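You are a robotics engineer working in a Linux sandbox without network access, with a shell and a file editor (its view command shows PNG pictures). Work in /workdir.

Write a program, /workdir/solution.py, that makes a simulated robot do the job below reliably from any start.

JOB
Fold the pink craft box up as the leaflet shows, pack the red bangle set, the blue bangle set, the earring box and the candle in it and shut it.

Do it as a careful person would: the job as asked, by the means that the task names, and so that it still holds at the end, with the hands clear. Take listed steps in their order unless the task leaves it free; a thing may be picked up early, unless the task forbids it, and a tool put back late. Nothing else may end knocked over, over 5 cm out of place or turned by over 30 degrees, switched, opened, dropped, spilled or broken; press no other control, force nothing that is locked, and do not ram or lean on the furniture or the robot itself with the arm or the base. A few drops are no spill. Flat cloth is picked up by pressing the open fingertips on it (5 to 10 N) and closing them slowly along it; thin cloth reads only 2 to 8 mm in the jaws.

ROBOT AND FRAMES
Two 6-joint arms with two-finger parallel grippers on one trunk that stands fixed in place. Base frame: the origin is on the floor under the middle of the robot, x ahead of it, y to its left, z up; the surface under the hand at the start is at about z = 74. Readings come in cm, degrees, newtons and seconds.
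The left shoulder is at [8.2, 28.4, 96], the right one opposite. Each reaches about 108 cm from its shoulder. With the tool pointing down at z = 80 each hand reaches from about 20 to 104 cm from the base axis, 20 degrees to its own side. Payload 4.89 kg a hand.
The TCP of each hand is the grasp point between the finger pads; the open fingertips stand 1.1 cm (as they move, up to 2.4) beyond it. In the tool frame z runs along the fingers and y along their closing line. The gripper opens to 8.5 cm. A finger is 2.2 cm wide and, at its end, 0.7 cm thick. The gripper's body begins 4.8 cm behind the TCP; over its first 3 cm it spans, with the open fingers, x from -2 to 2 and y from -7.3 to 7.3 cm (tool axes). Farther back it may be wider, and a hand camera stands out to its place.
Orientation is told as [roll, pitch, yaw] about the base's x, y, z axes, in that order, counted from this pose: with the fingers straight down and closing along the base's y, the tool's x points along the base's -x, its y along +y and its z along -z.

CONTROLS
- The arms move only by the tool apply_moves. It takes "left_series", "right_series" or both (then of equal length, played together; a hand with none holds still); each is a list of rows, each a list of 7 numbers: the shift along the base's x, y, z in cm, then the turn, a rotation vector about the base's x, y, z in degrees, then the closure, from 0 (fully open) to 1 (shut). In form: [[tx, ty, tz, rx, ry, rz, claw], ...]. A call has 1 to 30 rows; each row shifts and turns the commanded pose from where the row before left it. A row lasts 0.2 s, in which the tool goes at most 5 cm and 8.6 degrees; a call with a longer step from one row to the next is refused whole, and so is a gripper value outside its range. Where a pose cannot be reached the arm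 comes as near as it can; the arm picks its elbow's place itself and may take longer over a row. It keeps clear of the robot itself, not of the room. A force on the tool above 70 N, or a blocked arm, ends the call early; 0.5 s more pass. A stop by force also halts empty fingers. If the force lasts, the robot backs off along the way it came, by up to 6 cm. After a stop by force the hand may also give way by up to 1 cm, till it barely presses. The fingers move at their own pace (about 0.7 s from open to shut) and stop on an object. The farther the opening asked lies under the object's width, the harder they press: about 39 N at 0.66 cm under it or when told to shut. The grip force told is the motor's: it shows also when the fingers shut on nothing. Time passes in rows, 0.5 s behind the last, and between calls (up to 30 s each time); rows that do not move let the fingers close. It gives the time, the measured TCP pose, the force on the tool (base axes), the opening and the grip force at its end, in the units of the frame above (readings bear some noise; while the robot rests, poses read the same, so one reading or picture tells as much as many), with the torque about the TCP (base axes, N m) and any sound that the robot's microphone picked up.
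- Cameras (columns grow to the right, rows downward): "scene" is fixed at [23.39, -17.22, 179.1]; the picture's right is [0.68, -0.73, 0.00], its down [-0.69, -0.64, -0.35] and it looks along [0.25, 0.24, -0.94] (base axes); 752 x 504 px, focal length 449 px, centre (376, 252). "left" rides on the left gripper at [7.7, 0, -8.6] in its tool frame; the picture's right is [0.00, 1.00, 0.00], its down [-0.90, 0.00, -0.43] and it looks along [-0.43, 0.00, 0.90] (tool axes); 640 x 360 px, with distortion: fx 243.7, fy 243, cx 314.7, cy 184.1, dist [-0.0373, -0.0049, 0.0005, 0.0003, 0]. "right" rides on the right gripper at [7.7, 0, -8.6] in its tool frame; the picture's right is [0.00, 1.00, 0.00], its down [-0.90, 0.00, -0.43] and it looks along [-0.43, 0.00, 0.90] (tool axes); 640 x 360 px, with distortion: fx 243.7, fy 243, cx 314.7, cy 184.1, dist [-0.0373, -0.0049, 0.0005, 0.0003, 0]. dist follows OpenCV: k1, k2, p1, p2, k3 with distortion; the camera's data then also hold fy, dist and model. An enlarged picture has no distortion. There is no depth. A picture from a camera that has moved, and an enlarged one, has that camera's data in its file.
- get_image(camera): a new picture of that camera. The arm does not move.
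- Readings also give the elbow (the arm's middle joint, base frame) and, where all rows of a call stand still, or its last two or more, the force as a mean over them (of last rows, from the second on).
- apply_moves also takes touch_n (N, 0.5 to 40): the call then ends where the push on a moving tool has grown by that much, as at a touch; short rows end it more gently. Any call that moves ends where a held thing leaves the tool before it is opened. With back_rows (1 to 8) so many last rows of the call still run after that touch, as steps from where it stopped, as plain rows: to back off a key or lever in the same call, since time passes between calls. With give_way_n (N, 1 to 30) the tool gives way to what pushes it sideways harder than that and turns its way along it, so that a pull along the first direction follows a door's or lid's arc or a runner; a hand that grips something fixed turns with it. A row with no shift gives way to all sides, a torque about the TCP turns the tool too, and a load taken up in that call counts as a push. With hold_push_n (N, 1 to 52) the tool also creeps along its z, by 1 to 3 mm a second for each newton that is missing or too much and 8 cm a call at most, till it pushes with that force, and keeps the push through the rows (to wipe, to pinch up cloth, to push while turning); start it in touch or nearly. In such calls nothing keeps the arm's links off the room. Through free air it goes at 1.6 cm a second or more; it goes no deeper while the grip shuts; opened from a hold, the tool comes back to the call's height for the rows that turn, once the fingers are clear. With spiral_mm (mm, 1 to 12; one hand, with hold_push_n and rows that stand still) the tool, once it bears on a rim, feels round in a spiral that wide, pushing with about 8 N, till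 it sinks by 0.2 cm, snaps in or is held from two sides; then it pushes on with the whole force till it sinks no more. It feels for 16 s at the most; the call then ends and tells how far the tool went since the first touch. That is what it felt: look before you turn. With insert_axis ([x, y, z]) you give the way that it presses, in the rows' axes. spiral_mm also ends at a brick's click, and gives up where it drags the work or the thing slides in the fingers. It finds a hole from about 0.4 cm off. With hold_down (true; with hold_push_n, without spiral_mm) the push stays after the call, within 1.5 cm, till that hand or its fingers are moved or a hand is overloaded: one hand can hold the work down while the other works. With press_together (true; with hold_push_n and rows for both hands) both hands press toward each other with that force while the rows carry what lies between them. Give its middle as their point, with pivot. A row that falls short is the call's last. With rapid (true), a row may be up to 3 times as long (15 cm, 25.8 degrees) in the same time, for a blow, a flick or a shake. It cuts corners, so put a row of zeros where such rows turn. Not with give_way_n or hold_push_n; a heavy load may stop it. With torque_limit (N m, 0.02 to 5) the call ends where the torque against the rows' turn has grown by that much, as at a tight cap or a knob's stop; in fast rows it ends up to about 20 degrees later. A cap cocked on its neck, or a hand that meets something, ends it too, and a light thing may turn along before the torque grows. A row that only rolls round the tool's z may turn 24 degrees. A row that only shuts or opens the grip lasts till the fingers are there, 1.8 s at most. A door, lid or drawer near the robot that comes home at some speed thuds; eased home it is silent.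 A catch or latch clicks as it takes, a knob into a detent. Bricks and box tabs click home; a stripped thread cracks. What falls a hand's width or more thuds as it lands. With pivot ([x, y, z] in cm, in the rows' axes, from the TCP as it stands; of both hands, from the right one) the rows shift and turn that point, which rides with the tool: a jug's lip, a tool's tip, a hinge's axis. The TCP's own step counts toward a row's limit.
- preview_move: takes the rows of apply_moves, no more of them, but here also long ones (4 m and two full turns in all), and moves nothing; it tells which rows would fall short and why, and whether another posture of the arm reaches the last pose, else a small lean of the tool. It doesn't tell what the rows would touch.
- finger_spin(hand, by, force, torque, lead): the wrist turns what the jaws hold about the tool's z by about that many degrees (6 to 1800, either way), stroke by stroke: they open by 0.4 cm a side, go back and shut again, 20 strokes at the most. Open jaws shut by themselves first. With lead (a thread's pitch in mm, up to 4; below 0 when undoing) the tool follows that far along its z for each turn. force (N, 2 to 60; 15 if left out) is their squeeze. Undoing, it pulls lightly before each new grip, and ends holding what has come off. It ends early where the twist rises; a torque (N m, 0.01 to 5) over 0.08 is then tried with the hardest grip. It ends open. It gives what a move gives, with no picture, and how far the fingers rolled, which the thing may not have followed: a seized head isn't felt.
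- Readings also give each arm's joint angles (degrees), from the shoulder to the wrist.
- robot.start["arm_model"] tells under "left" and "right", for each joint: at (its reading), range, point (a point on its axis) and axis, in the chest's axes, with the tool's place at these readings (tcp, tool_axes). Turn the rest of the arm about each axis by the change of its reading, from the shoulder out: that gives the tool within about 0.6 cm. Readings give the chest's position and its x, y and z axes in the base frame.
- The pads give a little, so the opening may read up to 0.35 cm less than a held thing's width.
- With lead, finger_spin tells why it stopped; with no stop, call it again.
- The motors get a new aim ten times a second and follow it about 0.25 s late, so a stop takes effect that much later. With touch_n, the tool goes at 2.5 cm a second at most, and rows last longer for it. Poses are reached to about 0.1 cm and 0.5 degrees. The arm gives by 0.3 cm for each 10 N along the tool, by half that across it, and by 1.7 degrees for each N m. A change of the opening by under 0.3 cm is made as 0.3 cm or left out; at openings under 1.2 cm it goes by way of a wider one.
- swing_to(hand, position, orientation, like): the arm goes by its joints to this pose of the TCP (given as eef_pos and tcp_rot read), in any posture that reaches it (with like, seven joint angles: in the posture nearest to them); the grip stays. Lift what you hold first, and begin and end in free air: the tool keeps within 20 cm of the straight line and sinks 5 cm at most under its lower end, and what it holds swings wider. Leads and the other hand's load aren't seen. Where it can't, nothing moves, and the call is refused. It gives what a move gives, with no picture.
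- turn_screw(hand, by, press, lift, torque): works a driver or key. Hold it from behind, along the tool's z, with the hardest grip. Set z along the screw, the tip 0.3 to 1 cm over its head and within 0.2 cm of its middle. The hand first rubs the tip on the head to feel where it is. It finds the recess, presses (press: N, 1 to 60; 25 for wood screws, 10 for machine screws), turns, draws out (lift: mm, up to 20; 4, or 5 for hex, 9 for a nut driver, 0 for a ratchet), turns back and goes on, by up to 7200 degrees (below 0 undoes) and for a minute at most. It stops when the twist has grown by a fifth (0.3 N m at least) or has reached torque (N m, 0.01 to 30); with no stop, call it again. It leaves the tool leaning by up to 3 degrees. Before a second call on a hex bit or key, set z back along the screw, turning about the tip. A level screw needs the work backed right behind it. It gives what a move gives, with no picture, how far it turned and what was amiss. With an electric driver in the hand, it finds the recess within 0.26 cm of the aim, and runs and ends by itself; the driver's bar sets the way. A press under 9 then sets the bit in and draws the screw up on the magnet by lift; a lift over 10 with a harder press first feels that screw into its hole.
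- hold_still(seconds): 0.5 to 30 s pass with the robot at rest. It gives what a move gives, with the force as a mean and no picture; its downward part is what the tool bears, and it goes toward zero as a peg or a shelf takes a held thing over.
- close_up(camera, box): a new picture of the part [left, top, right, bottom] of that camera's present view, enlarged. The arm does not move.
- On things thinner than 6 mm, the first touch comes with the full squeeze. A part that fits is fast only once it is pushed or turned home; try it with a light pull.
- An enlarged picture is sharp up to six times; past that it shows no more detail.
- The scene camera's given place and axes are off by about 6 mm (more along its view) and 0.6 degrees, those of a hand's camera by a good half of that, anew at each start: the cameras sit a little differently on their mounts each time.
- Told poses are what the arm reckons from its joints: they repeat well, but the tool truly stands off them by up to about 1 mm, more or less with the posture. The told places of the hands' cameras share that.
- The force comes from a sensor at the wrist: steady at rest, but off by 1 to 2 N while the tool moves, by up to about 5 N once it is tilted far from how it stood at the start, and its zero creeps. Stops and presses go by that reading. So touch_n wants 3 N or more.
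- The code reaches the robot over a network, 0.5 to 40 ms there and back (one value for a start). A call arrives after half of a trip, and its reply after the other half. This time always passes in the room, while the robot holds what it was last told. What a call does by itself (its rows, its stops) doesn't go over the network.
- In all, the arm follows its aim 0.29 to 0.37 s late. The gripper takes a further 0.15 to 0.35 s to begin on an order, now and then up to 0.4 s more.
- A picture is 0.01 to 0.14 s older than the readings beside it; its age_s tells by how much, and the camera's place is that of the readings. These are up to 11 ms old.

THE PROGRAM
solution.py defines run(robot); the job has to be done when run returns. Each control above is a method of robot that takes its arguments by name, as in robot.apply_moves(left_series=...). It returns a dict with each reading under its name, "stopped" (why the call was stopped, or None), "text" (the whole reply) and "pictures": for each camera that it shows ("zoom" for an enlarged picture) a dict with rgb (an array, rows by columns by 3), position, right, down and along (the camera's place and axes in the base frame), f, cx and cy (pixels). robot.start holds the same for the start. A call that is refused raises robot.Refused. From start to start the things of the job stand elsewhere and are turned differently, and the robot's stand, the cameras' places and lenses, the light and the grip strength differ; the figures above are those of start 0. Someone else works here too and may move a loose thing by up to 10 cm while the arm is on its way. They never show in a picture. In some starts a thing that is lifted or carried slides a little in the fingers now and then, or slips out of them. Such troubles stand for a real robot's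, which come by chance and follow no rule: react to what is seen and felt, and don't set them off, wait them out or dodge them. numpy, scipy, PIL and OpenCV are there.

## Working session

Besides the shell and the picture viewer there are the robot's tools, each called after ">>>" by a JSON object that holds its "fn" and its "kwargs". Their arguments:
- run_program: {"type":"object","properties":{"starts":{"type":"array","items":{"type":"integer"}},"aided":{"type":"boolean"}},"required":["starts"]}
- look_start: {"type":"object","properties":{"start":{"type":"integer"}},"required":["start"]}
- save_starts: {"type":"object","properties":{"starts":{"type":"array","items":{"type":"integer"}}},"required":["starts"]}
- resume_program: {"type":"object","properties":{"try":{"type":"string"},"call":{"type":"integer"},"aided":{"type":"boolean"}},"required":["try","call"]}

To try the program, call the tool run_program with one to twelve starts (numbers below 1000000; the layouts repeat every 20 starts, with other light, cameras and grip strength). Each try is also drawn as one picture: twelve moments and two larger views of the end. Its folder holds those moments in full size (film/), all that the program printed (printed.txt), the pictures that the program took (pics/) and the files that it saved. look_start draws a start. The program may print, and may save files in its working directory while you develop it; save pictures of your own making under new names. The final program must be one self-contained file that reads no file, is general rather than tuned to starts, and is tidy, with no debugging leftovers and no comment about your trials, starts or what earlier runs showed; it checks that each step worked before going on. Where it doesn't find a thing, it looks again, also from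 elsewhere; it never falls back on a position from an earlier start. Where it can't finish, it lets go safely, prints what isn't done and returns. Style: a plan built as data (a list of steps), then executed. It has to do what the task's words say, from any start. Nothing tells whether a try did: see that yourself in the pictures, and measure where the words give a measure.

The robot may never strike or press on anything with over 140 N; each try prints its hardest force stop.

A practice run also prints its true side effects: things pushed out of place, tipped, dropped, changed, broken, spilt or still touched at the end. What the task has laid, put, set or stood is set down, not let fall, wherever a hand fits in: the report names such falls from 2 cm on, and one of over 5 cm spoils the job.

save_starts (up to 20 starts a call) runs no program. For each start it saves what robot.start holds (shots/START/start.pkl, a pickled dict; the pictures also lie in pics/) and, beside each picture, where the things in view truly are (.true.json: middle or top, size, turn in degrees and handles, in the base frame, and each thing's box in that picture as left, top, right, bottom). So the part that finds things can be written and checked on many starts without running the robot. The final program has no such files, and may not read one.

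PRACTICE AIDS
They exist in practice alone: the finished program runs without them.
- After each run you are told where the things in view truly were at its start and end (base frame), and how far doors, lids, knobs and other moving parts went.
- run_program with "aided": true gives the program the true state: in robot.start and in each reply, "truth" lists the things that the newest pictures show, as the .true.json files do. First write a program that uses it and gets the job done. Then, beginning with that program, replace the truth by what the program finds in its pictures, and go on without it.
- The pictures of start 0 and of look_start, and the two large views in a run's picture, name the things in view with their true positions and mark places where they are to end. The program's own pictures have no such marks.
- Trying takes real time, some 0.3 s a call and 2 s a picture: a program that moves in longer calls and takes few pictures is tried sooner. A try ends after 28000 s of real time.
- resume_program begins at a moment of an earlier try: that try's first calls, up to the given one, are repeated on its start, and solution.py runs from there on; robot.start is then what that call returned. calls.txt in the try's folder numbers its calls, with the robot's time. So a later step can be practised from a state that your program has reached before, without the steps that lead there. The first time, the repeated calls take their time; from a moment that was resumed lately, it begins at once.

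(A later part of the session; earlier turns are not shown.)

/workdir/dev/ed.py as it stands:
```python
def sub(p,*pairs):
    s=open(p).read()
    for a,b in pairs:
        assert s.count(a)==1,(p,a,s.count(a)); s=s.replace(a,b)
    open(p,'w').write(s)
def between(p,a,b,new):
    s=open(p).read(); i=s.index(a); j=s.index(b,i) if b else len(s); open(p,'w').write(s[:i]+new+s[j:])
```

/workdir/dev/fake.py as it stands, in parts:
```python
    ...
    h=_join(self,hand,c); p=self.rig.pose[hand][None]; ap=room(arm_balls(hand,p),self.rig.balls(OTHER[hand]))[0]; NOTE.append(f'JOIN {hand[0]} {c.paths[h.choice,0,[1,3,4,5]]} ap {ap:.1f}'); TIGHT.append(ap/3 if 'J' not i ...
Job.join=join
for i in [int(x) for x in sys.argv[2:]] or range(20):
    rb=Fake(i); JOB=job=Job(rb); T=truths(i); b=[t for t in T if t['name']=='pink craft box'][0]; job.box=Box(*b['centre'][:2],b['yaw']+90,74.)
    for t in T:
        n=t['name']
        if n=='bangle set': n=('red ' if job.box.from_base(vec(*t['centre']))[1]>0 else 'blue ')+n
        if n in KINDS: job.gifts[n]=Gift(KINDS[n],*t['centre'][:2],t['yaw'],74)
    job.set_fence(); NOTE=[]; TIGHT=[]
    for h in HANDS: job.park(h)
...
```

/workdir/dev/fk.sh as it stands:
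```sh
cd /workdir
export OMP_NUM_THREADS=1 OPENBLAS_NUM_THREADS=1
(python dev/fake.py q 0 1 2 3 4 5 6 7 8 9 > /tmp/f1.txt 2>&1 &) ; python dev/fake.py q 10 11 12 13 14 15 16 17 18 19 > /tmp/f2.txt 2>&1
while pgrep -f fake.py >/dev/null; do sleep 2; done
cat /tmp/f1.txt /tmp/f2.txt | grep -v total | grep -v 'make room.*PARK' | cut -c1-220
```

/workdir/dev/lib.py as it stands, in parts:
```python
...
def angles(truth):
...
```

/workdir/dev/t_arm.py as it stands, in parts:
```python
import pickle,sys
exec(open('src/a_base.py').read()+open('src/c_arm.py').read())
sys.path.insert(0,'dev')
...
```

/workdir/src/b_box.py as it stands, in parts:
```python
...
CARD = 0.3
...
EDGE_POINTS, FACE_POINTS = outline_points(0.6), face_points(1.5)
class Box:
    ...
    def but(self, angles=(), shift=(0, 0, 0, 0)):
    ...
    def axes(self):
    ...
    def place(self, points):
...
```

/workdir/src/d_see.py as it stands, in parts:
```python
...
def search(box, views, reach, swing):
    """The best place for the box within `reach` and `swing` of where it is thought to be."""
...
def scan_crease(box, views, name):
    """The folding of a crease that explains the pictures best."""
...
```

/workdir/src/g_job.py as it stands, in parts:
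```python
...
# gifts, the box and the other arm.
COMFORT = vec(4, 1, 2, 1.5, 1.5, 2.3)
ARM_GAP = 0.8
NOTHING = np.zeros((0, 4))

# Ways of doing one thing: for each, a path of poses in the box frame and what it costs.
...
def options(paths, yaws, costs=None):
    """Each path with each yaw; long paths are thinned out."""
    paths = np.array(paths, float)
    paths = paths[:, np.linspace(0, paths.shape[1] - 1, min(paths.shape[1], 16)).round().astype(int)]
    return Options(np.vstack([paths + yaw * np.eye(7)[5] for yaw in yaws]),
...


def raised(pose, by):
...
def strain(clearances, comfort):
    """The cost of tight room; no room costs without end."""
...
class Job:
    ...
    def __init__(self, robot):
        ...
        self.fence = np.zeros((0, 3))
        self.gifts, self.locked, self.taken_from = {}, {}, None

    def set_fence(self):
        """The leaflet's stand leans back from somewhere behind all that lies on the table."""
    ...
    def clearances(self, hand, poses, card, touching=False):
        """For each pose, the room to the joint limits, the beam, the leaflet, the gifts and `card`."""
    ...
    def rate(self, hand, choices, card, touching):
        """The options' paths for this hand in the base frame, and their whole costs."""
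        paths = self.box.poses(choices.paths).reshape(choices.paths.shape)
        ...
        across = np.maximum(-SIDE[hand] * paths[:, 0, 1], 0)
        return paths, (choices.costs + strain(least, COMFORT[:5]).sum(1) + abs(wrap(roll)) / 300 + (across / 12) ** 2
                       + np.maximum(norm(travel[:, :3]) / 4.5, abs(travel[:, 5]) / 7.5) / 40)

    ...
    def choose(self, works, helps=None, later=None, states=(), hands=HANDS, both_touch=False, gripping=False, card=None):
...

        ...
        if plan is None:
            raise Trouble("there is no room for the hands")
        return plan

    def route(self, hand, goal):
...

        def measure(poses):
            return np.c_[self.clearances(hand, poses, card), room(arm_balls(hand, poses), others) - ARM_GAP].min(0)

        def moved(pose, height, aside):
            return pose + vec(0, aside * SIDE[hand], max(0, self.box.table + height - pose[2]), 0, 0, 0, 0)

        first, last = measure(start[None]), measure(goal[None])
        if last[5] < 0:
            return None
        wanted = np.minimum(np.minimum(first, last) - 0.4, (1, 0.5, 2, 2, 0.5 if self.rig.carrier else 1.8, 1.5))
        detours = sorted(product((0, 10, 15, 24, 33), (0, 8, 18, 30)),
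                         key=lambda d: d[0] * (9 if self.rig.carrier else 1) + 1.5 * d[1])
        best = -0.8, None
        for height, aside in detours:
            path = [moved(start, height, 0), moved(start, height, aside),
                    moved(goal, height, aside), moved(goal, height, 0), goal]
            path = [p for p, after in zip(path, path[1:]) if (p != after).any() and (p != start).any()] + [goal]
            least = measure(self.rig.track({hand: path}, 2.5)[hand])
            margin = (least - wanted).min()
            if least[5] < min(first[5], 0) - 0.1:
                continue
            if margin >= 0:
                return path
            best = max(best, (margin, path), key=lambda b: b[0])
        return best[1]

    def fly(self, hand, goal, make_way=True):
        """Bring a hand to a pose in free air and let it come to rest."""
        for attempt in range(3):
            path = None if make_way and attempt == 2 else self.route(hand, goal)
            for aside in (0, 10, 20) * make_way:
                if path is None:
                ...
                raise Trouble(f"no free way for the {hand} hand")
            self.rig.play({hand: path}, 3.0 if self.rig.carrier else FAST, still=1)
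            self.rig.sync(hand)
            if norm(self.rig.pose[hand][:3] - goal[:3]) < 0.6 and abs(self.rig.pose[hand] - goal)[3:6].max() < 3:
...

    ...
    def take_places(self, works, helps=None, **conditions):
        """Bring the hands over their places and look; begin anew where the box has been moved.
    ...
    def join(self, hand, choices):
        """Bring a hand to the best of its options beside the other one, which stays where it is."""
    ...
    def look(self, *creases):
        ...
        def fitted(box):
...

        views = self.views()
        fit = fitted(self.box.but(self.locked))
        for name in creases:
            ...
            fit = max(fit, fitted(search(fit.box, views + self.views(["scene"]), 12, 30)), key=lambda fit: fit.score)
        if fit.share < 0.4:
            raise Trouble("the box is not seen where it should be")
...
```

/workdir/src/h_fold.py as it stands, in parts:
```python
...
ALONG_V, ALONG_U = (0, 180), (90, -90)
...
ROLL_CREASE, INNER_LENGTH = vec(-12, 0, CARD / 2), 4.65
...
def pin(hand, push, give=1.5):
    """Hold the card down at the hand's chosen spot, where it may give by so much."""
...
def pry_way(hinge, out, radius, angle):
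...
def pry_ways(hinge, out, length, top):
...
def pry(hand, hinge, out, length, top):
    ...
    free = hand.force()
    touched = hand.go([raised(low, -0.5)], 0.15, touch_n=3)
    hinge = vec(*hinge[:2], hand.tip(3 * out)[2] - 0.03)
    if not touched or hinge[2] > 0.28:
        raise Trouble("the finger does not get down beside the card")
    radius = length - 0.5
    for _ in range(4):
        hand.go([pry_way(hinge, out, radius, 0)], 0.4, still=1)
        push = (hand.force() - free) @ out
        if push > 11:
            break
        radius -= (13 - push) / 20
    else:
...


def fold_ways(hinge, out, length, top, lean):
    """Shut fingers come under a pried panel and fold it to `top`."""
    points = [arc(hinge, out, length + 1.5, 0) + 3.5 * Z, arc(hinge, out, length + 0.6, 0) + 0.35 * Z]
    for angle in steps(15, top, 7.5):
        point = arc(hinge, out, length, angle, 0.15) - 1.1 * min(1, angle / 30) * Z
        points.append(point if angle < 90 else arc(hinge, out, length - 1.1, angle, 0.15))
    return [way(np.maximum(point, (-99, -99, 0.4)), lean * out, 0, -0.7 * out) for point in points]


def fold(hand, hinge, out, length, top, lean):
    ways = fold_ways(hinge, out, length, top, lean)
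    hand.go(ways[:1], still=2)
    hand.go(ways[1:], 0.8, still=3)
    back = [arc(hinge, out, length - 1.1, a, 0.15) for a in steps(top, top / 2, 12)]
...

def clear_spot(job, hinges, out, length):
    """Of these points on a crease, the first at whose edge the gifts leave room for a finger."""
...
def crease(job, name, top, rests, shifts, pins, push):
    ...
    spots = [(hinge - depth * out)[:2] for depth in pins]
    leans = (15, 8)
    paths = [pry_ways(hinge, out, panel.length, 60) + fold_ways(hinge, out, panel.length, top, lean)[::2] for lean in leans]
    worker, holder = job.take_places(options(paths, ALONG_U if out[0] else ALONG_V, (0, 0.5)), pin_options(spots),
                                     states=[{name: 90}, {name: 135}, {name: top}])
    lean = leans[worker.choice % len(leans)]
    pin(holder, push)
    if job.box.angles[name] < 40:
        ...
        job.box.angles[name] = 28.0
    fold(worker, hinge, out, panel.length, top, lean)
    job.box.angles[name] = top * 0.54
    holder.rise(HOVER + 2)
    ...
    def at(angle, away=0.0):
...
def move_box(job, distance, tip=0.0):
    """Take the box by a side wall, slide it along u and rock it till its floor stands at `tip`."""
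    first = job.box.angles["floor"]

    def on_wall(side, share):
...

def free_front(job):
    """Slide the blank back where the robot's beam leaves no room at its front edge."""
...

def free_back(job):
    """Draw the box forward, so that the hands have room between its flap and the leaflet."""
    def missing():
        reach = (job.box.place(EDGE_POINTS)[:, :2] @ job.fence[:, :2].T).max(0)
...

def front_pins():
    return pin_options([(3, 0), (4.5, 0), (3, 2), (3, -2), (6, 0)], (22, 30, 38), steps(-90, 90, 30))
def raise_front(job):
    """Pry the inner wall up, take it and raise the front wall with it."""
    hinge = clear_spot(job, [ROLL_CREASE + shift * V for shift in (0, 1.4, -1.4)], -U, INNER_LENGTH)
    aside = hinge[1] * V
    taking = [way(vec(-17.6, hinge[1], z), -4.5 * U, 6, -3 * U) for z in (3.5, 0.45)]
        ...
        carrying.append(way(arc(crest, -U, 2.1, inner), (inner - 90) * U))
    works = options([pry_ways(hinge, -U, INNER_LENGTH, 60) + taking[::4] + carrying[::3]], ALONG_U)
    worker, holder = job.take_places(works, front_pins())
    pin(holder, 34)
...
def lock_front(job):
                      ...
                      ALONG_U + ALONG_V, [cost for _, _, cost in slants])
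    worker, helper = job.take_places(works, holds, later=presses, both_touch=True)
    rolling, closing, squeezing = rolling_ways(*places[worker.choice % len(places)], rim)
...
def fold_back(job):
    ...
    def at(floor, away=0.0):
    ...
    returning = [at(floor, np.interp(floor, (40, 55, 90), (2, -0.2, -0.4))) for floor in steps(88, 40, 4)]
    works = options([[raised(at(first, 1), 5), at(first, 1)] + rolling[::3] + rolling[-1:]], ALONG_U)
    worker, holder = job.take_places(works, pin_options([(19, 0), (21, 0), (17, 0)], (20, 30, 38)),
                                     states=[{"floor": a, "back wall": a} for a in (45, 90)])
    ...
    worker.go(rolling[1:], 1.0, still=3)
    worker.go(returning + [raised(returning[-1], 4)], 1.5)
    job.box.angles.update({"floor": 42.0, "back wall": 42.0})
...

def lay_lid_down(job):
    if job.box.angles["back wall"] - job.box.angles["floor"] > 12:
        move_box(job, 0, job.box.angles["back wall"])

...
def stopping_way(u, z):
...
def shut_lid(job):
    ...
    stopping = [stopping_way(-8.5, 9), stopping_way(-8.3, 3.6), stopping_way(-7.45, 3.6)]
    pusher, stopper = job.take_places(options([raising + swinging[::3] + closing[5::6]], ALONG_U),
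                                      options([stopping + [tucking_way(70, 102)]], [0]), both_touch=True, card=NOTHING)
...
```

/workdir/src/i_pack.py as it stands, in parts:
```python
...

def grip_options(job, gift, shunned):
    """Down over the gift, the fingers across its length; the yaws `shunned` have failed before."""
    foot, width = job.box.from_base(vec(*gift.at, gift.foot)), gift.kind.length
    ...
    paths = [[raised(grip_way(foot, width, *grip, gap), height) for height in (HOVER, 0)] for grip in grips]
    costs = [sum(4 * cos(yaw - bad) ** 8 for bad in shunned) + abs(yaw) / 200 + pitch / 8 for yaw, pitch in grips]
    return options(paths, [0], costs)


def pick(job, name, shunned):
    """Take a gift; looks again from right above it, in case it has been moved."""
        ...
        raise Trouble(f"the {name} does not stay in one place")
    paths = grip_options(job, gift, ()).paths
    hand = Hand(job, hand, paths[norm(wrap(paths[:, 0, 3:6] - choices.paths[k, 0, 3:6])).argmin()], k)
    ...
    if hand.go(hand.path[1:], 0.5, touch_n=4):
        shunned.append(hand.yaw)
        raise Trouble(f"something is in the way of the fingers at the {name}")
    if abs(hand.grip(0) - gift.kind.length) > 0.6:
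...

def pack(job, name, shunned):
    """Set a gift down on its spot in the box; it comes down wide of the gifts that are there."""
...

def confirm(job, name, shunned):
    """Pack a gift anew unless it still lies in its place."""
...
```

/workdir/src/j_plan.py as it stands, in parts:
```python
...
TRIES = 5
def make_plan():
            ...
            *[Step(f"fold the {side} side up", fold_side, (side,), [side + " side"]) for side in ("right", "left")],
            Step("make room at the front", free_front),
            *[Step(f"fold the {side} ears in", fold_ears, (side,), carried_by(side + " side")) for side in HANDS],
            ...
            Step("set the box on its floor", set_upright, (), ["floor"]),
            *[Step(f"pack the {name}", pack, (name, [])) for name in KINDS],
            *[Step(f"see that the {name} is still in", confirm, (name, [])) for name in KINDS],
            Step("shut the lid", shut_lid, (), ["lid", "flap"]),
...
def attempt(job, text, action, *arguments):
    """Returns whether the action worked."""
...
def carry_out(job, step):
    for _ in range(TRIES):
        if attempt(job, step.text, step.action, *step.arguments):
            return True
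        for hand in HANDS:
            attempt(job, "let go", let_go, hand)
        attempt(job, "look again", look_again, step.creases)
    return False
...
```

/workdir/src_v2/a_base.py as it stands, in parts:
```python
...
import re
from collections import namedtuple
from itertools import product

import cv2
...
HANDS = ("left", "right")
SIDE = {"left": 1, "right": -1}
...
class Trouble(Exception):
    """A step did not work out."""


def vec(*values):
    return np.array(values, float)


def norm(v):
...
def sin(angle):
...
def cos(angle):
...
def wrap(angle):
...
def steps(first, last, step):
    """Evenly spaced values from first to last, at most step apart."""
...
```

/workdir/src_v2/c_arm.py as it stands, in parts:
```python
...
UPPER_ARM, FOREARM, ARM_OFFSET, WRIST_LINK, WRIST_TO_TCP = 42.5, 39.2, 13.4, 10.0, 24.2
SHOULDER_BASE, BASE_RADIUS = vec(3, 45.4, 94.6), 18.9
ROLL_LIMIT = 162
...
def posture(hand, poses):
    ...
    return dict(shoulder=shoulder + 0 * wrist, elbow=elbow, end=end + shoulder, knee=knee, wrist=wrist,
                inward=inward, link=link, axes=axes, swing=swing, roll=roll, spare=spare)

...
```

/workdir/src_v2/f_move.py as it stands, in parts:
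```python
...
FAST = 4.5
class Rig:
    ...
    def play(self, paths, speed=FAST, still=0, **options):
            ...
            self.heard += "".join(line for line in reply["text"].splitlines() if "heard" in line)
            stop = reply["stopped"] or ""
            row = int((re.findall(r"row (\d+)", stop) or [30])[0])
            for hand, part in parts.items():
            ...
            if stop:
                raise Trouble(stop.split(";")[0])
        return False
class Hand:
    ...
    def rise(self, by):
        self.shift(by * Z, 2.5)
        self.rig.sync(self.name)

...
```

```bash
cd /workdir && sed -n '/STEP 7/,/STEP 8/p' runs/048_start23/log.txt | grep -v " gift " | cut -c1-170 | sed -n '2,32p'; for s in 25 28 31 32 34 35 36 37 38 39; do sed -n '/STEP 7/,/STEP 8/p' runs/048_start$s/log.txt | grep -B8 "click" | grep -v "w 0.0\|w 8\.\|STOP" | tail -3 | awk -v s=$s '{gsub(/.*mv . [0-9]+ /,""); printf "%s | ", $0} END{print s}' | sed 's/  */ /g' | cut -c1-330;  sed -n '/STEP 7/,/STEP 8/p' runs/048_start$s/log.txt | grep look | head -1 | grep -o "fw=.*"; done
```

```text
[188 325s]  plan r [-16.7   -3.28  12.16 -15.   -10.    90.     5.2 ] l [ 7.33  0.   10.46 24.    0.    0.    8.52] 0.1s
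[189 329s]    mv r 12 [ 10.75 -37.66  21.93] F [-0.45  0.91 -0.1 ] w 0.0 28.9
[190 332s]    mv l 14 [ 7.4   0.02 10.5 ] F [ 0.74 -0.42  1.2 ] w 8.52 0.2
[191 335s]    mv r 12 [-16.75  -3.3   12.14] F [ 0.54 -0.47  0.7 ] w 5.24 0.1
[194 335s]  look [] [ 41.48   6.32 -15.21] err [ 0.02 -0.09 -0.05] fw=42/42 wt=8/3 iw=26/32 ls=73/72 lfe=84 lbe=88/88 rs=72/73 rfe=83/83 rbe=88/88
[195 337s]    mv l 6 [ 7.38 -0.03  5.79] F [ 0.81 -0.3   5.5 ] w 8.56 0.6
[196 339s]    mv l 6 [ 7.39 -0.01  4.56] F [ 1.1  -0.22  5.8 ] w 8.71 0.6
[197 341s]    mv l 6 [ 7.5  -0.05  4.04] F [ 1.37 -0.46 14.6 ] w 8.8 0.5
[198 342s]    mv r 4 [-16.74  -3.29   7.62] F [-0.1  -0.03  1.1 ] w 5.24 0.0
[199 345s]    mv r 11 [-7.74 -3.13  6.96] F [-1.29  0.17  2.4 ] w 5.24 0.0
[200 348s]    mv r 8 [-6.2  -3.28  6.67] F [-0.21 -1.51 22.  ] w 3.92 5.4
[201 350s]    mv r 10 [-5.39 -3.37  6.35] F [11.67 -9.78 48.7 ] w 2.68 22.1
[202 353s]    mv r 7 [-6.07 -3.22  5.79] F [ 7.38 -1.21 29.7 ] w 2.28 31.0
[203 356s]    mv r 7 [-6.83 -3.27  4.95] F [-3.74  2.71 14.1 ] w 1.0 27.4
[204 357s]    mv l 4 [7.31 0.02 9.58] F [ 0.52 -0.38  0.3 ] w 8.52 0.0
[205 360s]    mv l 10 [-6.65  6.96 10.17] F [-0.18 -0.88  0.1 ] w 0.0 31.8
[206 361s]    mv l 3 [-6.54  7.05  7.89] F [ 0.07 -1.02  0.9 ] w 0.0 31.6
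[207 363s]    mv l 6 [-6.42  7.08  7.05] F [-5.95  0.56 41.1 ] w 0.0 31.3
[208 365s] TEXT heard: click, click
[208 365s]    mv r 5 [-6.7  -3.28  4.61] F [ 0.92  0.04 13.4 ] w 0.96 29.2
[209 367s]    mv r 3 [-6.72 -3.29  4.64] F [-0.35  0.53 -0.6 ] w 1.44 0.1
[210 368s]    mv l 2 [-6.55  6.98  8.46] F [-0.22 -1.1   0.2 ] w 0.0 31.1
[211 369s]    mv l 2 [-6.57  6.98 12.47] F [ 0.37 -1.35  0.1 ] w 0.0 31.5
[212 371s]    mv r 3 [-6.69 -3.27  4.61] F [-0.25  0.55  0.  ] w 2.44 0.1
[213 372s]    mv r 4 [-6.69 -3.3  12.59] F [-0.14  0.89 -0.9 ] w 2.44 0.0
[216 372s]  look ['fw'] [ 41.69   6.51 -14.66] err [-0.06 -0.13 -0.11] fw=89/89 wt=92/88 iw=91/91 ls=89/89 lfe=90/90 lbe=89/88 rs=89/89 rfe=90/90 rbe=89/88
[216 372s] STEP 8 make room at the back real 653
[-6.93 -3.42 4.26] F [-0.57 -1.17 6.2 ] w 0.92 23.0 | [-6.92 -3.42 4.24] F [-4.89 -4.61 18. ] w 0.92 23.0 | [139 270s] TEXT heard: click, click | 25
fw=44/42 wt=7/7 iw=25/27 ls=72/73 lfe=86 lbe=87/88 rs=73/73 rfe=85/83 rbe=88/87
[-6.79 -3.45 4.44] F [-0.42 -0.27 1.8 ] w 1.19 20.6 | [-6.98 -3.47 4.35] F [0.22 0.28 1.4 ] w 0.92 12.0 | [137 261s] TEXT heard: click, click | 28
fw=44/42 wt=8/30 iw=25/4 ls=74/73 lfe=83 lbe=87/88 rs=73/74 rfe=84/84 rbe=88/88
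[-6.66 -3.49 4.54] F [ 0.47 -0.82 2.5 ] w 1.15 16.7 | [-6.86 -3.49 4.48] F [ 0.17 -0.32 3. ] w 0.96 13.7 | [136 261s] TEXT heard: click, click | 31
fw=44/42 wt=8/21 iw=25/14 ls=73/73 lfe=84 lbe=89/88 rs=73/72 rfe=84/83 rbe=87/87
[-6.97 -3.4 4.23] F [0.93 0.19 0.2 ] w 1.51 0.1 | [-6.9 -3.37 5.77] F [0.42 0.15 0.1 ] w 0.92 15.5 | [144 277s] TEXT heard: click, click | 32
fw=44/42 wt=7/6 iw=25/28 ls=67/68 lfe=86 lbe=88/88 rs=73/73 rfe=86/83 rbe=88/88
[-6.87 -3.35 4.23] F [-1.28 4.11 16.9 ] w 0.92 23.4 | [-6.84 -3.35 4.22] F [-4.52 6.51 25.9 ] w 0.92 23.3 | [138 258s] TEXT heard: click, click | 34
fw=43/42 wt=8/8 iw=26/26 ls=72/72 lfe=84 lbe=87/87 rs=68/67 rfe=85/83 rbe=87/87
[-6.9 3.49 4.29] F [-0.29 0.41 8.5 ] w 0.96 15.8 | [-6.88 3.48 4.27] F [-4.31 2.94 17.3 ] w 0.96 16.6 | [140 267s] TEXT heard: click, click | 35
fw=43/42 wt=8/8 iw=25/26 ls=73/73 lfe=84/84 lbe=86/88 rs=75/73 rfe=84 rbe=88/88
[-6.93 3.36 4.26] F [-3.32 3.63 7.8 ] w 0.91 22.1 | [-6.9 3.39 4.23] F [-6.4 2.58 19.5 ] w 0.91 22.7 | [138 275s] TEXT heard: click, click | 36
fw=43/42 wt=7/8 iw=25/26 ls=73/73 lfe=87/84 lbe=89/88 rs=74/73 rfe=84 rbe=89/87
[-6.73 3.48 4.25] F [-4.19 4.1 27.5 ] w 0.92 21.4 | [-6.71 3.45 3.9 ] F [-4.68 3.7 28. ] w 0.92 21.5 | [151 274s] TEXT heard: click, click | 37
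fw=41/43 wt=9/3 iw=26/31 ls=72/73 lfe=82/83 lbe=87/87 rs=73/73 rfe=81 rbe=88/87
[-6.89 -3.39 4.43] F [-0.98 -0.12 1.9 ] w 1.04 18.7 | [-6.88 -3.39 4.32] F [ 0.45 -0.55 8.3 ] w 0.93 17.7 | [150 272s] TEXT heard: click, click | 38
fw=43/43 wt=8/6 iw=26/28 ls=68/69 lfe=84 lbe=87/88 rs=73/73 rfe=85/84 rbe=89/89
[-6.8 -3.71 4.73] F [ 1.19 -6.78 1.9 ] w 0.91 36.5 | [-6.77 -3.71 4.41] F [ 0.97 -6.56 2.1 ] w 0.91 37.2 | [150 288s] TEXT heard: click, click | 39
fw=43/42 wt=7/6 iw=25/28 ls=69/69 lfe=84 lbe=89/88 rs=73/72 rfe=84/83 rbe=87/87
```

```bash
cd /workdir && rm -rf src_v3 && cp -r src src_v3 && python - <<'E'
exec(open('dev/ed.py').read())
sub('src/a_base.py',('from collections import namedtuple\n','from collections import namedtuple\nfrom contextlib import suppress\n'),
('''    """A step did not work out."""
''','''    """A step did not work out."""


class OutOfReach(Trouble):
    """An arm stopped short of a pose."""
'''))
sub('src/c_arm.py',('94.6), 18.9','94.6), 19.8'),('swing=swing, roll=roll, spare=spare)','swing=swing, from_base=from_base, spare=spare)'))
sub('src/f_move.py',('''            stop = reply["stopped"] or ""
''','''            short = "".join(line for line in reply["text"].splitlines() if "out of reach" in line)
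            stop = reply["stopped"] or short
'''),
('''                raise Trouble(stop.split(";")[0])''','''                raise (OutOfReach if stop == short else Trouble)(stop.split(";")[0])'''),
('''        self.shift(by * Z, 2.5)
        self.rig.sync''','''        with suppress(OutOfReach):
            self.shift(by * Z, 2.5)
        self.rig.sync'''))
p='src/g_job.py'
sub(p,('ARM_GAP = 0.8','ARM_GAP = 1.2'),('1.5, 1.5, 2.3)','1.5, 1.5, 1.9)'),
('min(paths.shape[1], 16)','min(paths.shape[1], 20)'),
('''        self.gifts, self.locked, self.taken_from = {}, {}, None
''','''        self.gifts, self.locked, self.taken_from = {}, {}, None
        self.chosen, self.shunned = [], []
'''),
('''        """The options' paths for this hand in the base frame, and their whole costs."""''',
'''        """The options' paths for this hand in the base frame, and their whole costs. Ways that failed cost more."""'''),
('''        return paths, (choices.costs + strain(least, COMFORT[:5]).sum(1) + abs(wrap(roll)) / 300 + (across / 12) ** 2
                       + np.maximum(norm(travel[:, :3]) / 4.5, abs(travel[:, 5]) / 7.5) / 40)''',
'''        costs = (choices.costs + strain(least, COMFORT[:5]).sum(1) + abs(wrap(roll)) / 300 + (across / 12) ** 2
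                 + np.maximum(norm(travel[:, :3]) / 4.5, abs(travel[:, 5]) / 7.5) / 40)
        for its_hand, pose, _ in self.shunned:
            costs += (its_hand == hand) * np.exp(-norm(wrap(paths[:, 0, :6] - pose[:6]) / LIKENESS) ** 2)
        return paths, costs'''),
('''NOTHING = np.zeros((0, 4))
''','''LIKENESS = vec(4, 4, 4, 12, 12, 35)
NOTHING = np.zeros((0, 4))
'''),
('''            raise Trouble("there is no room for the hands")
        return plan''','''            raise Trouble("there is no room for the hands")
        self.chosen = plan
        return plan'''),
('''            self.rig.play({hand: path}, 3.0 if self.rig.carrier else FAST, still=1)
''','''            with suppress(OutOfReach):
                self.rig.play({hand: path}, 3.0 if self.rig.carrier else FAST, still=1)
'''))
between(p,'        def measure(poses):','    def fly','''        def measure(poses):
            return np.c_[self.clearances(hand, poses, card), room(arm_balls(hand, poses), others) - ARM_GAP]

        def moved(pose, height, aside):
            return pose + vec(0, aside * SIDE[hand], max(0, self.box.table + height - pose[2]), 0, 0, 0, 0)

        first, last = measure(vec(start, goal))
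        if last[5] < 0:
            return None
        wanted = np.minimum(np.minimum(first, last) - 0.4, (1, 0.5, 2, 2, 0.5 if self.rig.carrier else 1.8, 1.5))
        wanted[3:5] = np.maximum(wanted[3:5], 0.5)
        detours = sorted(product((0, 10, 15, 24, 33), (0, 8, 18, 30)),
                         key=lambda d: d[0] * (9 if self.rig.carrier else 1) + 1.5 * d[1])
        best = -0.8, None
        for height, aside in detours:
            path = [moved(start, height, 0), moved(start, height, aside),
                    moved(goal, height, aside), moved(goal, height, 0), goal]
            path = [p for p, after in zip(path, path[1:]) if (p != after).any() and (p != start).any()] + [goal]
            poses = self.rig.track({hand: path}, 2.5)[hand]
            rooms = measure(poses)
            for end in (start, goal):
                rooms[norm(np.delete(poses - end, 2, 1)) < 0.5, 3:5] = np.inf
            margin = (rooms - wanted).min()
            if rooms[:, 5].min() < min(first[5], 0) - 0.1:
                continue
            if margin >= 0:
                return path
            best = max(best, (margin, path), key=lambda b: b[0])
        return best[1]

''')
between(p,'        views = self.views()\n        fit = fitted','        if fit.share < 0.4','''        def refolded(box):
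            fit = fitted(box)
            for name in creases:
                box = fit.box.but(scan_crease(fit.box, views, name))
                if norm(box.place(EDGE_POINTS) - fit.box.place(EDGE_POINTS)).max() > 1.2:
                    fit = max(fit, fitted(box), key=lambda fit: fit.score)
            return fit

        views = self.views()
        fit = refolded(self.box.but(self.locked))
        if fit.share < 0.6:
            all_views = views + self.views(["scene"])
            for floor in {0.0, self.locked.get("floor", self.box.angles["back wall"])}:
                moved = search(self.box.but({**self.locked, "floor": floor}), all_views, 16, 30)
                fit = max(fit, refolded(moved), key=lambda fit: fit.score)
''')
p='src/h_fold.py'
sub(p,('''    touched = hand.go([raised(low, -0.5)], 0.15, touch_n=3)
    hinge = vec(*hinge[:2], hand.tip(3 * out)[2] - 0.03)
    if not touched or hinge[2] > 0.28:
        raise Trouble("the finger does not get down beside the card")
    radius = length - 0.5
    for _ in range(4):
        hand.go([pry_way(hinge, out, radius, 0)], 0.4, still=1)
''','''    hand.go([raised(low, -0.5)], 0.15, touch_n=3)
    felt = hand.tip(3 * out)[2]
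    if felt > CARD:
        raise Trouble("the finger does not get down beside the card")
    hinge, radius = vec(*hinge[:2], felt - 0.03), length - 0.5
    if felt < -0.13:  # the table ends under the finger
        hinge[2] = -0.03
        hand.go([raised(low, 0.2), pry_way(hinge + 0.1 * Z, out, length + 0.2, 0)], 0.4)
    for _ in range(4):
        hand.go([pry_way(hinge, out, radius, 0)], 0.4, still=1)
'''))
between(p,'def fold_ways','def clear_spot','''def fold_ways(hinge, out, length, top, lean):
    """Shut fingers come under a pried panel and fold it to `top`. Returns the ways there and back."""
    there = [arc(hinge, out, length + 1.5, 0) + 3.5 * Z, arc(hinge, out, length + 0.6, 0) + 0.35 * Z]
    for angle in steps(15, top, 7.5):
        point = arc(hinge, out, length, angle, 0.15) - 1.1 * min(1, angle / 30) * Z
        there.append(point if angle < 90 else arc(hinge, out, length - 1.1, angle, 0.15))
    back = [arc(hinge, out, length - 1.1, angle, 0.15) for angle in steps(top, top / 2, 12)]
    back += [arc(hinge, out, length - 1.1, top / 2, 1.5) + height * Z for height in (0, 5)]
    return [[way(np.maximum(point, (-99, -99, 0.4)), lean * out, 0, -0.7 * out) for point in points]
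            for points in (there, back)]


''')
sub(p,('''    leans = (15, 8)
    paths = [pry_ways(hinge, out, panel.length, 60) + fold_ways(hinge, out, panel.length, top, lean)[::2] for lean in leans]
''','''    folds = [fold_ways(hinge, out, panel.length, top, lean) for lean in (15, 8)]
    paths = [pry_ways(hinge, out, panel.length, 60) + there[::2] + back[-2:] for there, back in folds]
'''),
('''    lean = leans[worker.choice % len(leans)]
    pin(holder, push)''','''    there, back = folds[worker.choice % len(folds)]
    pin(holder, push)'''),
('''    fold(worker, hinge, out, panel.length, top, lean)
''','''    worker.go(there[:1], still=2)
    worker.go(there[1:], 0.8, still=3)
    worker.go(back, 1.5)
'''),
('''taking[::4] + carrying[::3]], ALONG_U)''','''taking[::4] + carrying[::3]
                     + [raised(carrying[9], 5)]], ALONG_U)'''),
('''    works = options([[raised(at(first, 1), 5), at(first, 1)] + rolling[::3] + rolling[-1:]], ALONG_U)
''','''    returning.append(raised(returning[-1], 3))
    works = options([[raised(at(first, 1), 5), at(first, 1)] + rolling[::3] + returning[::4] + returning[-1:]], ALONG_U)
'''),
('worker.go(returning + [raised(returning[-1], 4)], 1.5)','worker.go(returning, 1.5)'))
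between(p,'def free_front','def front_pins','''def free_front(job, ways):
    """Slide the box back where the robot's beam or shoulders leave no room for these ways of a hand."""
    def free(distance):
        poses = job.box.poses(vec(*ways) + distance * np.eye(7)[0])
        return min(job.clearances("left", poses, NOTHING)[:, 1].min(),
                   *(posture(hand, poses)["from_base"].min() - 1 for hand in HANDS))

    if free(0) < 0.3:
        move_box(job, next((distance for distance in steps(0.5, 12, 0.5) if free(distance) > 1), 12))


def free_front_edge(job):
    free_front(job, [pry_way(ROLL_CREASE + v * V, -U, INNER_LENGTH + 1.2, 0) + 90 * np.eye(7)[5] for v in (2, -2)])


def free_back(job):
    """Draw the box forward, so that the hands have room between its flap and the leaflet."""
    def missing():
        flat = job.box.but({"floor": job.box.angles["back wall"]})
        reach = (flat.place(EDGE_POINTS)[:, :2] @ job.fence[:, :2].T).max(0)
        return 4 - ((job.fence[:, 2] - reach) / (job.fence[:, :2] @ job.box.axes[:2, 0])).min()

    if missing() > 1.2:
        move_box(job, -min(missing(), 12), job.box.angles["floor"])
    if missing() > 1.2:
        raise Trouble("the box did not slide forward")


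''')
sub(p,('''    """Pry the inner wall up, take it and raise the front wall with it."""
''','''    """Pry the inner wall up, take it and raise the front wall with it."""
    free_front_edge(job)
'''),
('''    first = job.box.angles["floor"]
    rolling''','''    free_back(job)
    first = job.box.angles["floor"]
    rolling'''),
('''def lay_lid_down(job):
''','''def lay_lid_down(job):
    free_back(job)
'''),
('''    pusher, stopper = job.take_places(''','''    free_front(job, stopping + [stopping_way(-9.6, 4.6)])
    pusher, stopper = job.take_places('''))
p='src/i_pack.py'
sub(p,('''def grip_options(job, gift, shunned):
    """Down over the gift, the fingers across its length; the yaws `shunned` have failed before."""''','''def grip_options(job, gift):
    """Down over the gift, the fingers across its length."""'''),
('''    costs = [sum(4 * cos(yaw - bad) ** 8 for bad in shunned) + abs(yaw) / 200 + pitch / 8 for yaw, pitch in grips]
    return options(paths, [0], costs)''','''    return options(paths, [0], [abs(yaw) / 200 + pitch / 8 for yaw, pitch in grips])'''),
('def pick(job, name, shunned)','def pick(job, name)'),('grip_options(job, gift, shunned)\n','grip_options(job, gift)\n'),
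('grip_options(job, gift, ())','grip_options(job, gift)'),('        shunned.append(hand.yaw)\n',''),
('def pack(job, name, shunned)','def pack(job, name)'),('        pick(job, name, shunned)','        pick(job, name)'),
('def confirm(job, name, shunned)','def confirm(job, name)'),('        pack(job, name, shunned)','        pack(job, name)'))
p='src/j_plan.py'
sub(p,('pack, (name, []))','pack, (name,))'),('confirm, (name, []))','confirm, (name,))'),('front", free_front)','front", free_front_edge)'),
('''    for _ in range(TRIES):
        if attempt(job, step.text, step.action, *step.arguments):
            return True
        for hand in HANDS:
            attempt(job, "let go", let_go, hand)
''','''    job.shunned = []
    for _ in range(TRIES):
        job.chosen = []
        if attempt(job, step.text, step.action, *step.arguments):
            return True
        job.shunned += job.chosen
        for hand in HANDS:
            attempt(job, "let go", let_go, hand)
'''))
E
bash dev/fk.sh; cat /tmp/f1.txt /tmp/f2.txt | grep total | tr '\n' ';'; cat dev/replay.py | sed -n '31,60p'
```

```text
5 pack the earring box 21s l [ 21.8  20.2   0.    0.  -38. ] cl [9.  9.  0.5 9.  6.2] ap 99.0 0.0s l [3.8 3.5 0.  0.  0. ] cl [9.  9.  9.  4.4 1.8] ap 99.0 0.0s PARK0
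6 pack the earring box 21s l [ 9.3 28.   0.   0.  77. ] cl [1.3 8.1 2.8 9.  9. ] ap 99.0 0.0s l [3.8 3.5 0.  0.  0. ] cl [9.  9.  9.  4.4 1.8] ap 99.0 0.0s PARK0
12 pack the earring box 21s l [ 25.6  21.4   0.    0.  -47. ] cl [9.  9.  0.5 9.  8.3] ap 99.0 0.0s l [3.8 3.5 0.  0.  0. ] cl [9.  9.  9.  4.4 1.8] ap 99.0 0.0s PARK0
14 FAIL roll the inner wall over and lock its tabs there is no room for the hands []
14 FAIL set the box on its floor there is no room for the hands []
14 FAIL pack the red bangle set there is no room for the hands ['l [-17.3   4.7   0.    0.   30. ] cl [1.6 6.  9.  9.  6.9] ap 99.0 0.2s']
14 FAIL pack the blue bangle set there is no room for the hands []
14 FAIL pack the earring box there is no room for the hands []
14 FAIL pack the candle there is no room for the hands []
14 FAIL see that the red bangle set is still in there is no room for the hands []
14 FAIL see that the blue bangle set is still in there is no room for the hands []
14 FAIL see that the earring box is still in there is no room for the hands []
14 FAIL see that the candle is still in there is no room for the hands []
14 FAIL shut the lid there is no room for the hands []
16 roll the inner wall over and lock its tabs 32s l [-16.7   4.  -15.    0.  -90. ] r [  7.2   0.   16.    0.  180. ] cl [0.9 8.8 9.  9.  2.1] ap 3.6 0.2s JOIN r [ -7.   0. -25.  90.] ap 3.9
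0 total 467 187;1 total 474 187;2 total 472 187;3 total 478 193;4 total 471 186;5 total 469 187;6 total 465 186;7 total 481 193;8 total 468 187;9 total 469 186;10 total 482 193;11 total 473 187;12 total 466 186;13 total 461 185;14 total 331 126;15 total 467 188;16 total 470 187;17 total 472 191;18 total 487 199;19 total 467 186;if __name__=='__main__':
  for run in [a for a in sys.argv[1:] if '/' in a]:
    pm=picmap(run)
    for k,L in enumerate(pickle.load(open(run+'/looks.pkl','rb'))):
        if not L['creases'] and 'all' not in sys.argv: continue
        job,cams=jobfor(run,L,pm); t=time.time()
        try: job.look(*L['creases'])
        except Trouble as e: print(run,k,'TROUBLE',e); continue
        b=job.box; A=L['angles']
        bad=[f"{short(n)}={a:.0f}/{A[n]:.0f}" for n,a in b.angles.items() if n in A and abs(a-A[n])>6 and n not in job.locked and n not in('wall top','inner wall')]
        if bad or 'v' in sys.argv: print(run,k,L['views'][0][1],[short(c) for c in L['creases']],*bad,f'{time.time()-t:.1f}s')
```

```bash
cd /workdir && python - <<'E'
exec(open('dev/ed.py').read())
sub('src/h_fold.py',('''    worker, helper = job.take_places(works, holds,''','''    free_front(job, works.paths[:2, 1])
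    worker, helper = job.take_places(works, holds,'''))
sub('dev/fake.py',("Job.join=join\n","""Job.join=join
_mb=move_box
def move_box(job,d,tip=0.):
    _mb(job,d,tip); L=[t for t in T if t['name']=='craft box leaflet']; s=''
    if L and d>0:
        n=vec(cos(L[0]['yaw']+90),sin(L[0]['yaw']+90)); P=job.box.place(EDGE_POINTS); s=f"leaflet {((L[0]['centre'][:2]-P[:,:2])@n-9.8+.72*(P[:,2]-74)).min():.1f}"
    if d>0: NOTE.append(f'SLIDE {d:.1f} {s}'); TIGHT.append(0)
"""))
E
bash dev/fk.sh | sed 's/ [lr] \[[^]]*\]//g'
```

```text
3 make room at the front 8s cl [9.  9.  9.  9.  4.6] ap 99.0 0.0s SLIDE 2.5 
3 roll the inner wall over and lock its tabs 46s cl [9.  9.  9.  9.  4.6] ap 99.0 0.0s SLIDE 5.0  cl [2.3 6.3 9.  9.  2. ] ap 3.
5 pack the earring box 21s cl [9.  9.  0.5 9.  6.2] ap 99.0 0.0s cl [9.  9.  9.  4.4 1.8] ap 99.0 0.0s PARK0
6 pack the earring box 21s cl [1.3 8.1 2.8 9.  9. ] ap 99.0 0.0s cl [9.  9.  9.  4.4 1.8] ap 99.0 0.0s PARK0
7 make room at the front 8s cl [9.  9.  9.  7.7 4.6] ap 99.0 0.0s SLIDE 3.0 leaflet -0.0
7 roll the inner wall over and lock its tabs 45s cl [9.  9.  9.  8.1 4.6] ap 99.0 0.0s SLIDE 7.5 leaflet -7.5 cl [9.  6.8 9.  9.
7 FAIL make room at the back the box did not slide forward ['l [0.  8.2 0.  0.  0. ] cl [9.  9.  9.  7.4 4.6] ap 99.0 0.0s']
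10 make room at the front 8s cl [9.  9.  9.  6.  4.6] ap 99.0 0.0s SLIDE 4.0 
10 roll the inner wall over and lock its tabs 45s cl [9.  9.  9.  9.  4.6] ap 99.0 0.0s SLIDE 2.5  cl [2.1 4.8 9.  9.  2. ]
11 roll the inner wall over and lock its tabs 45s cl [9.  9.  9.  6.8 4.6] ap 99.0 0.0s SLIDE 1.5  cl [2.4 9.  9.  9.  2. ]
12 pack the earring box 21s cl [9.  9.  0.5 9.  8.3] ap 99.0 0.0s cl [9.  9.  9.  4.4 1.8] ap 99.0 0.0s PARK0
14 roll the inner wall over and lock its tabs 44s cl [9.  9.  9.  9.  4.6] ap 99.0 0.0s SLIDE 4.0  cl [2.1 9.  9.  4.6 2. ]
14 shut the lid 47s cl [9.  9.  9.  1.3 4.6] ap 99.0 0.0s SLIDE 2.5  cl [3.8 9.  9.  2.1 0.7] ap 4.5 0.0s
16 roll the inner wall over and lock its tabs 45s cl [9.  9.  9.  9.  4.6] ap 99.0 0.0s SLIDE 2.5  cl [2.5 9.  9.  9.  2. ] ap 3
17 make room at the front 8s cl [9.  9.  9.  8.6 4.6] ap 99.0 0.0s SLIDE 3.5 
18 make room at the front 8s cl [9.  9.  9.  9.  4.6] ap 99.0 0.0s SLIDE 2.0 
18 roll the inner wall over and lock its tabs 45s cl [9.  9.  9.  9.  4.6] ap 99.0 0.0s SLIDE 6.0  cl [2.1 8.1 9.  9.  2. ] ap 3
18 shut the lid 47s cl [9.  8.1 9.  1.2 4.6] ap 99.0 0.0s SLIDE 3.0  cl [3.5 2.4 8.9 1.9 0.7] ap 4.5 0.0s
```

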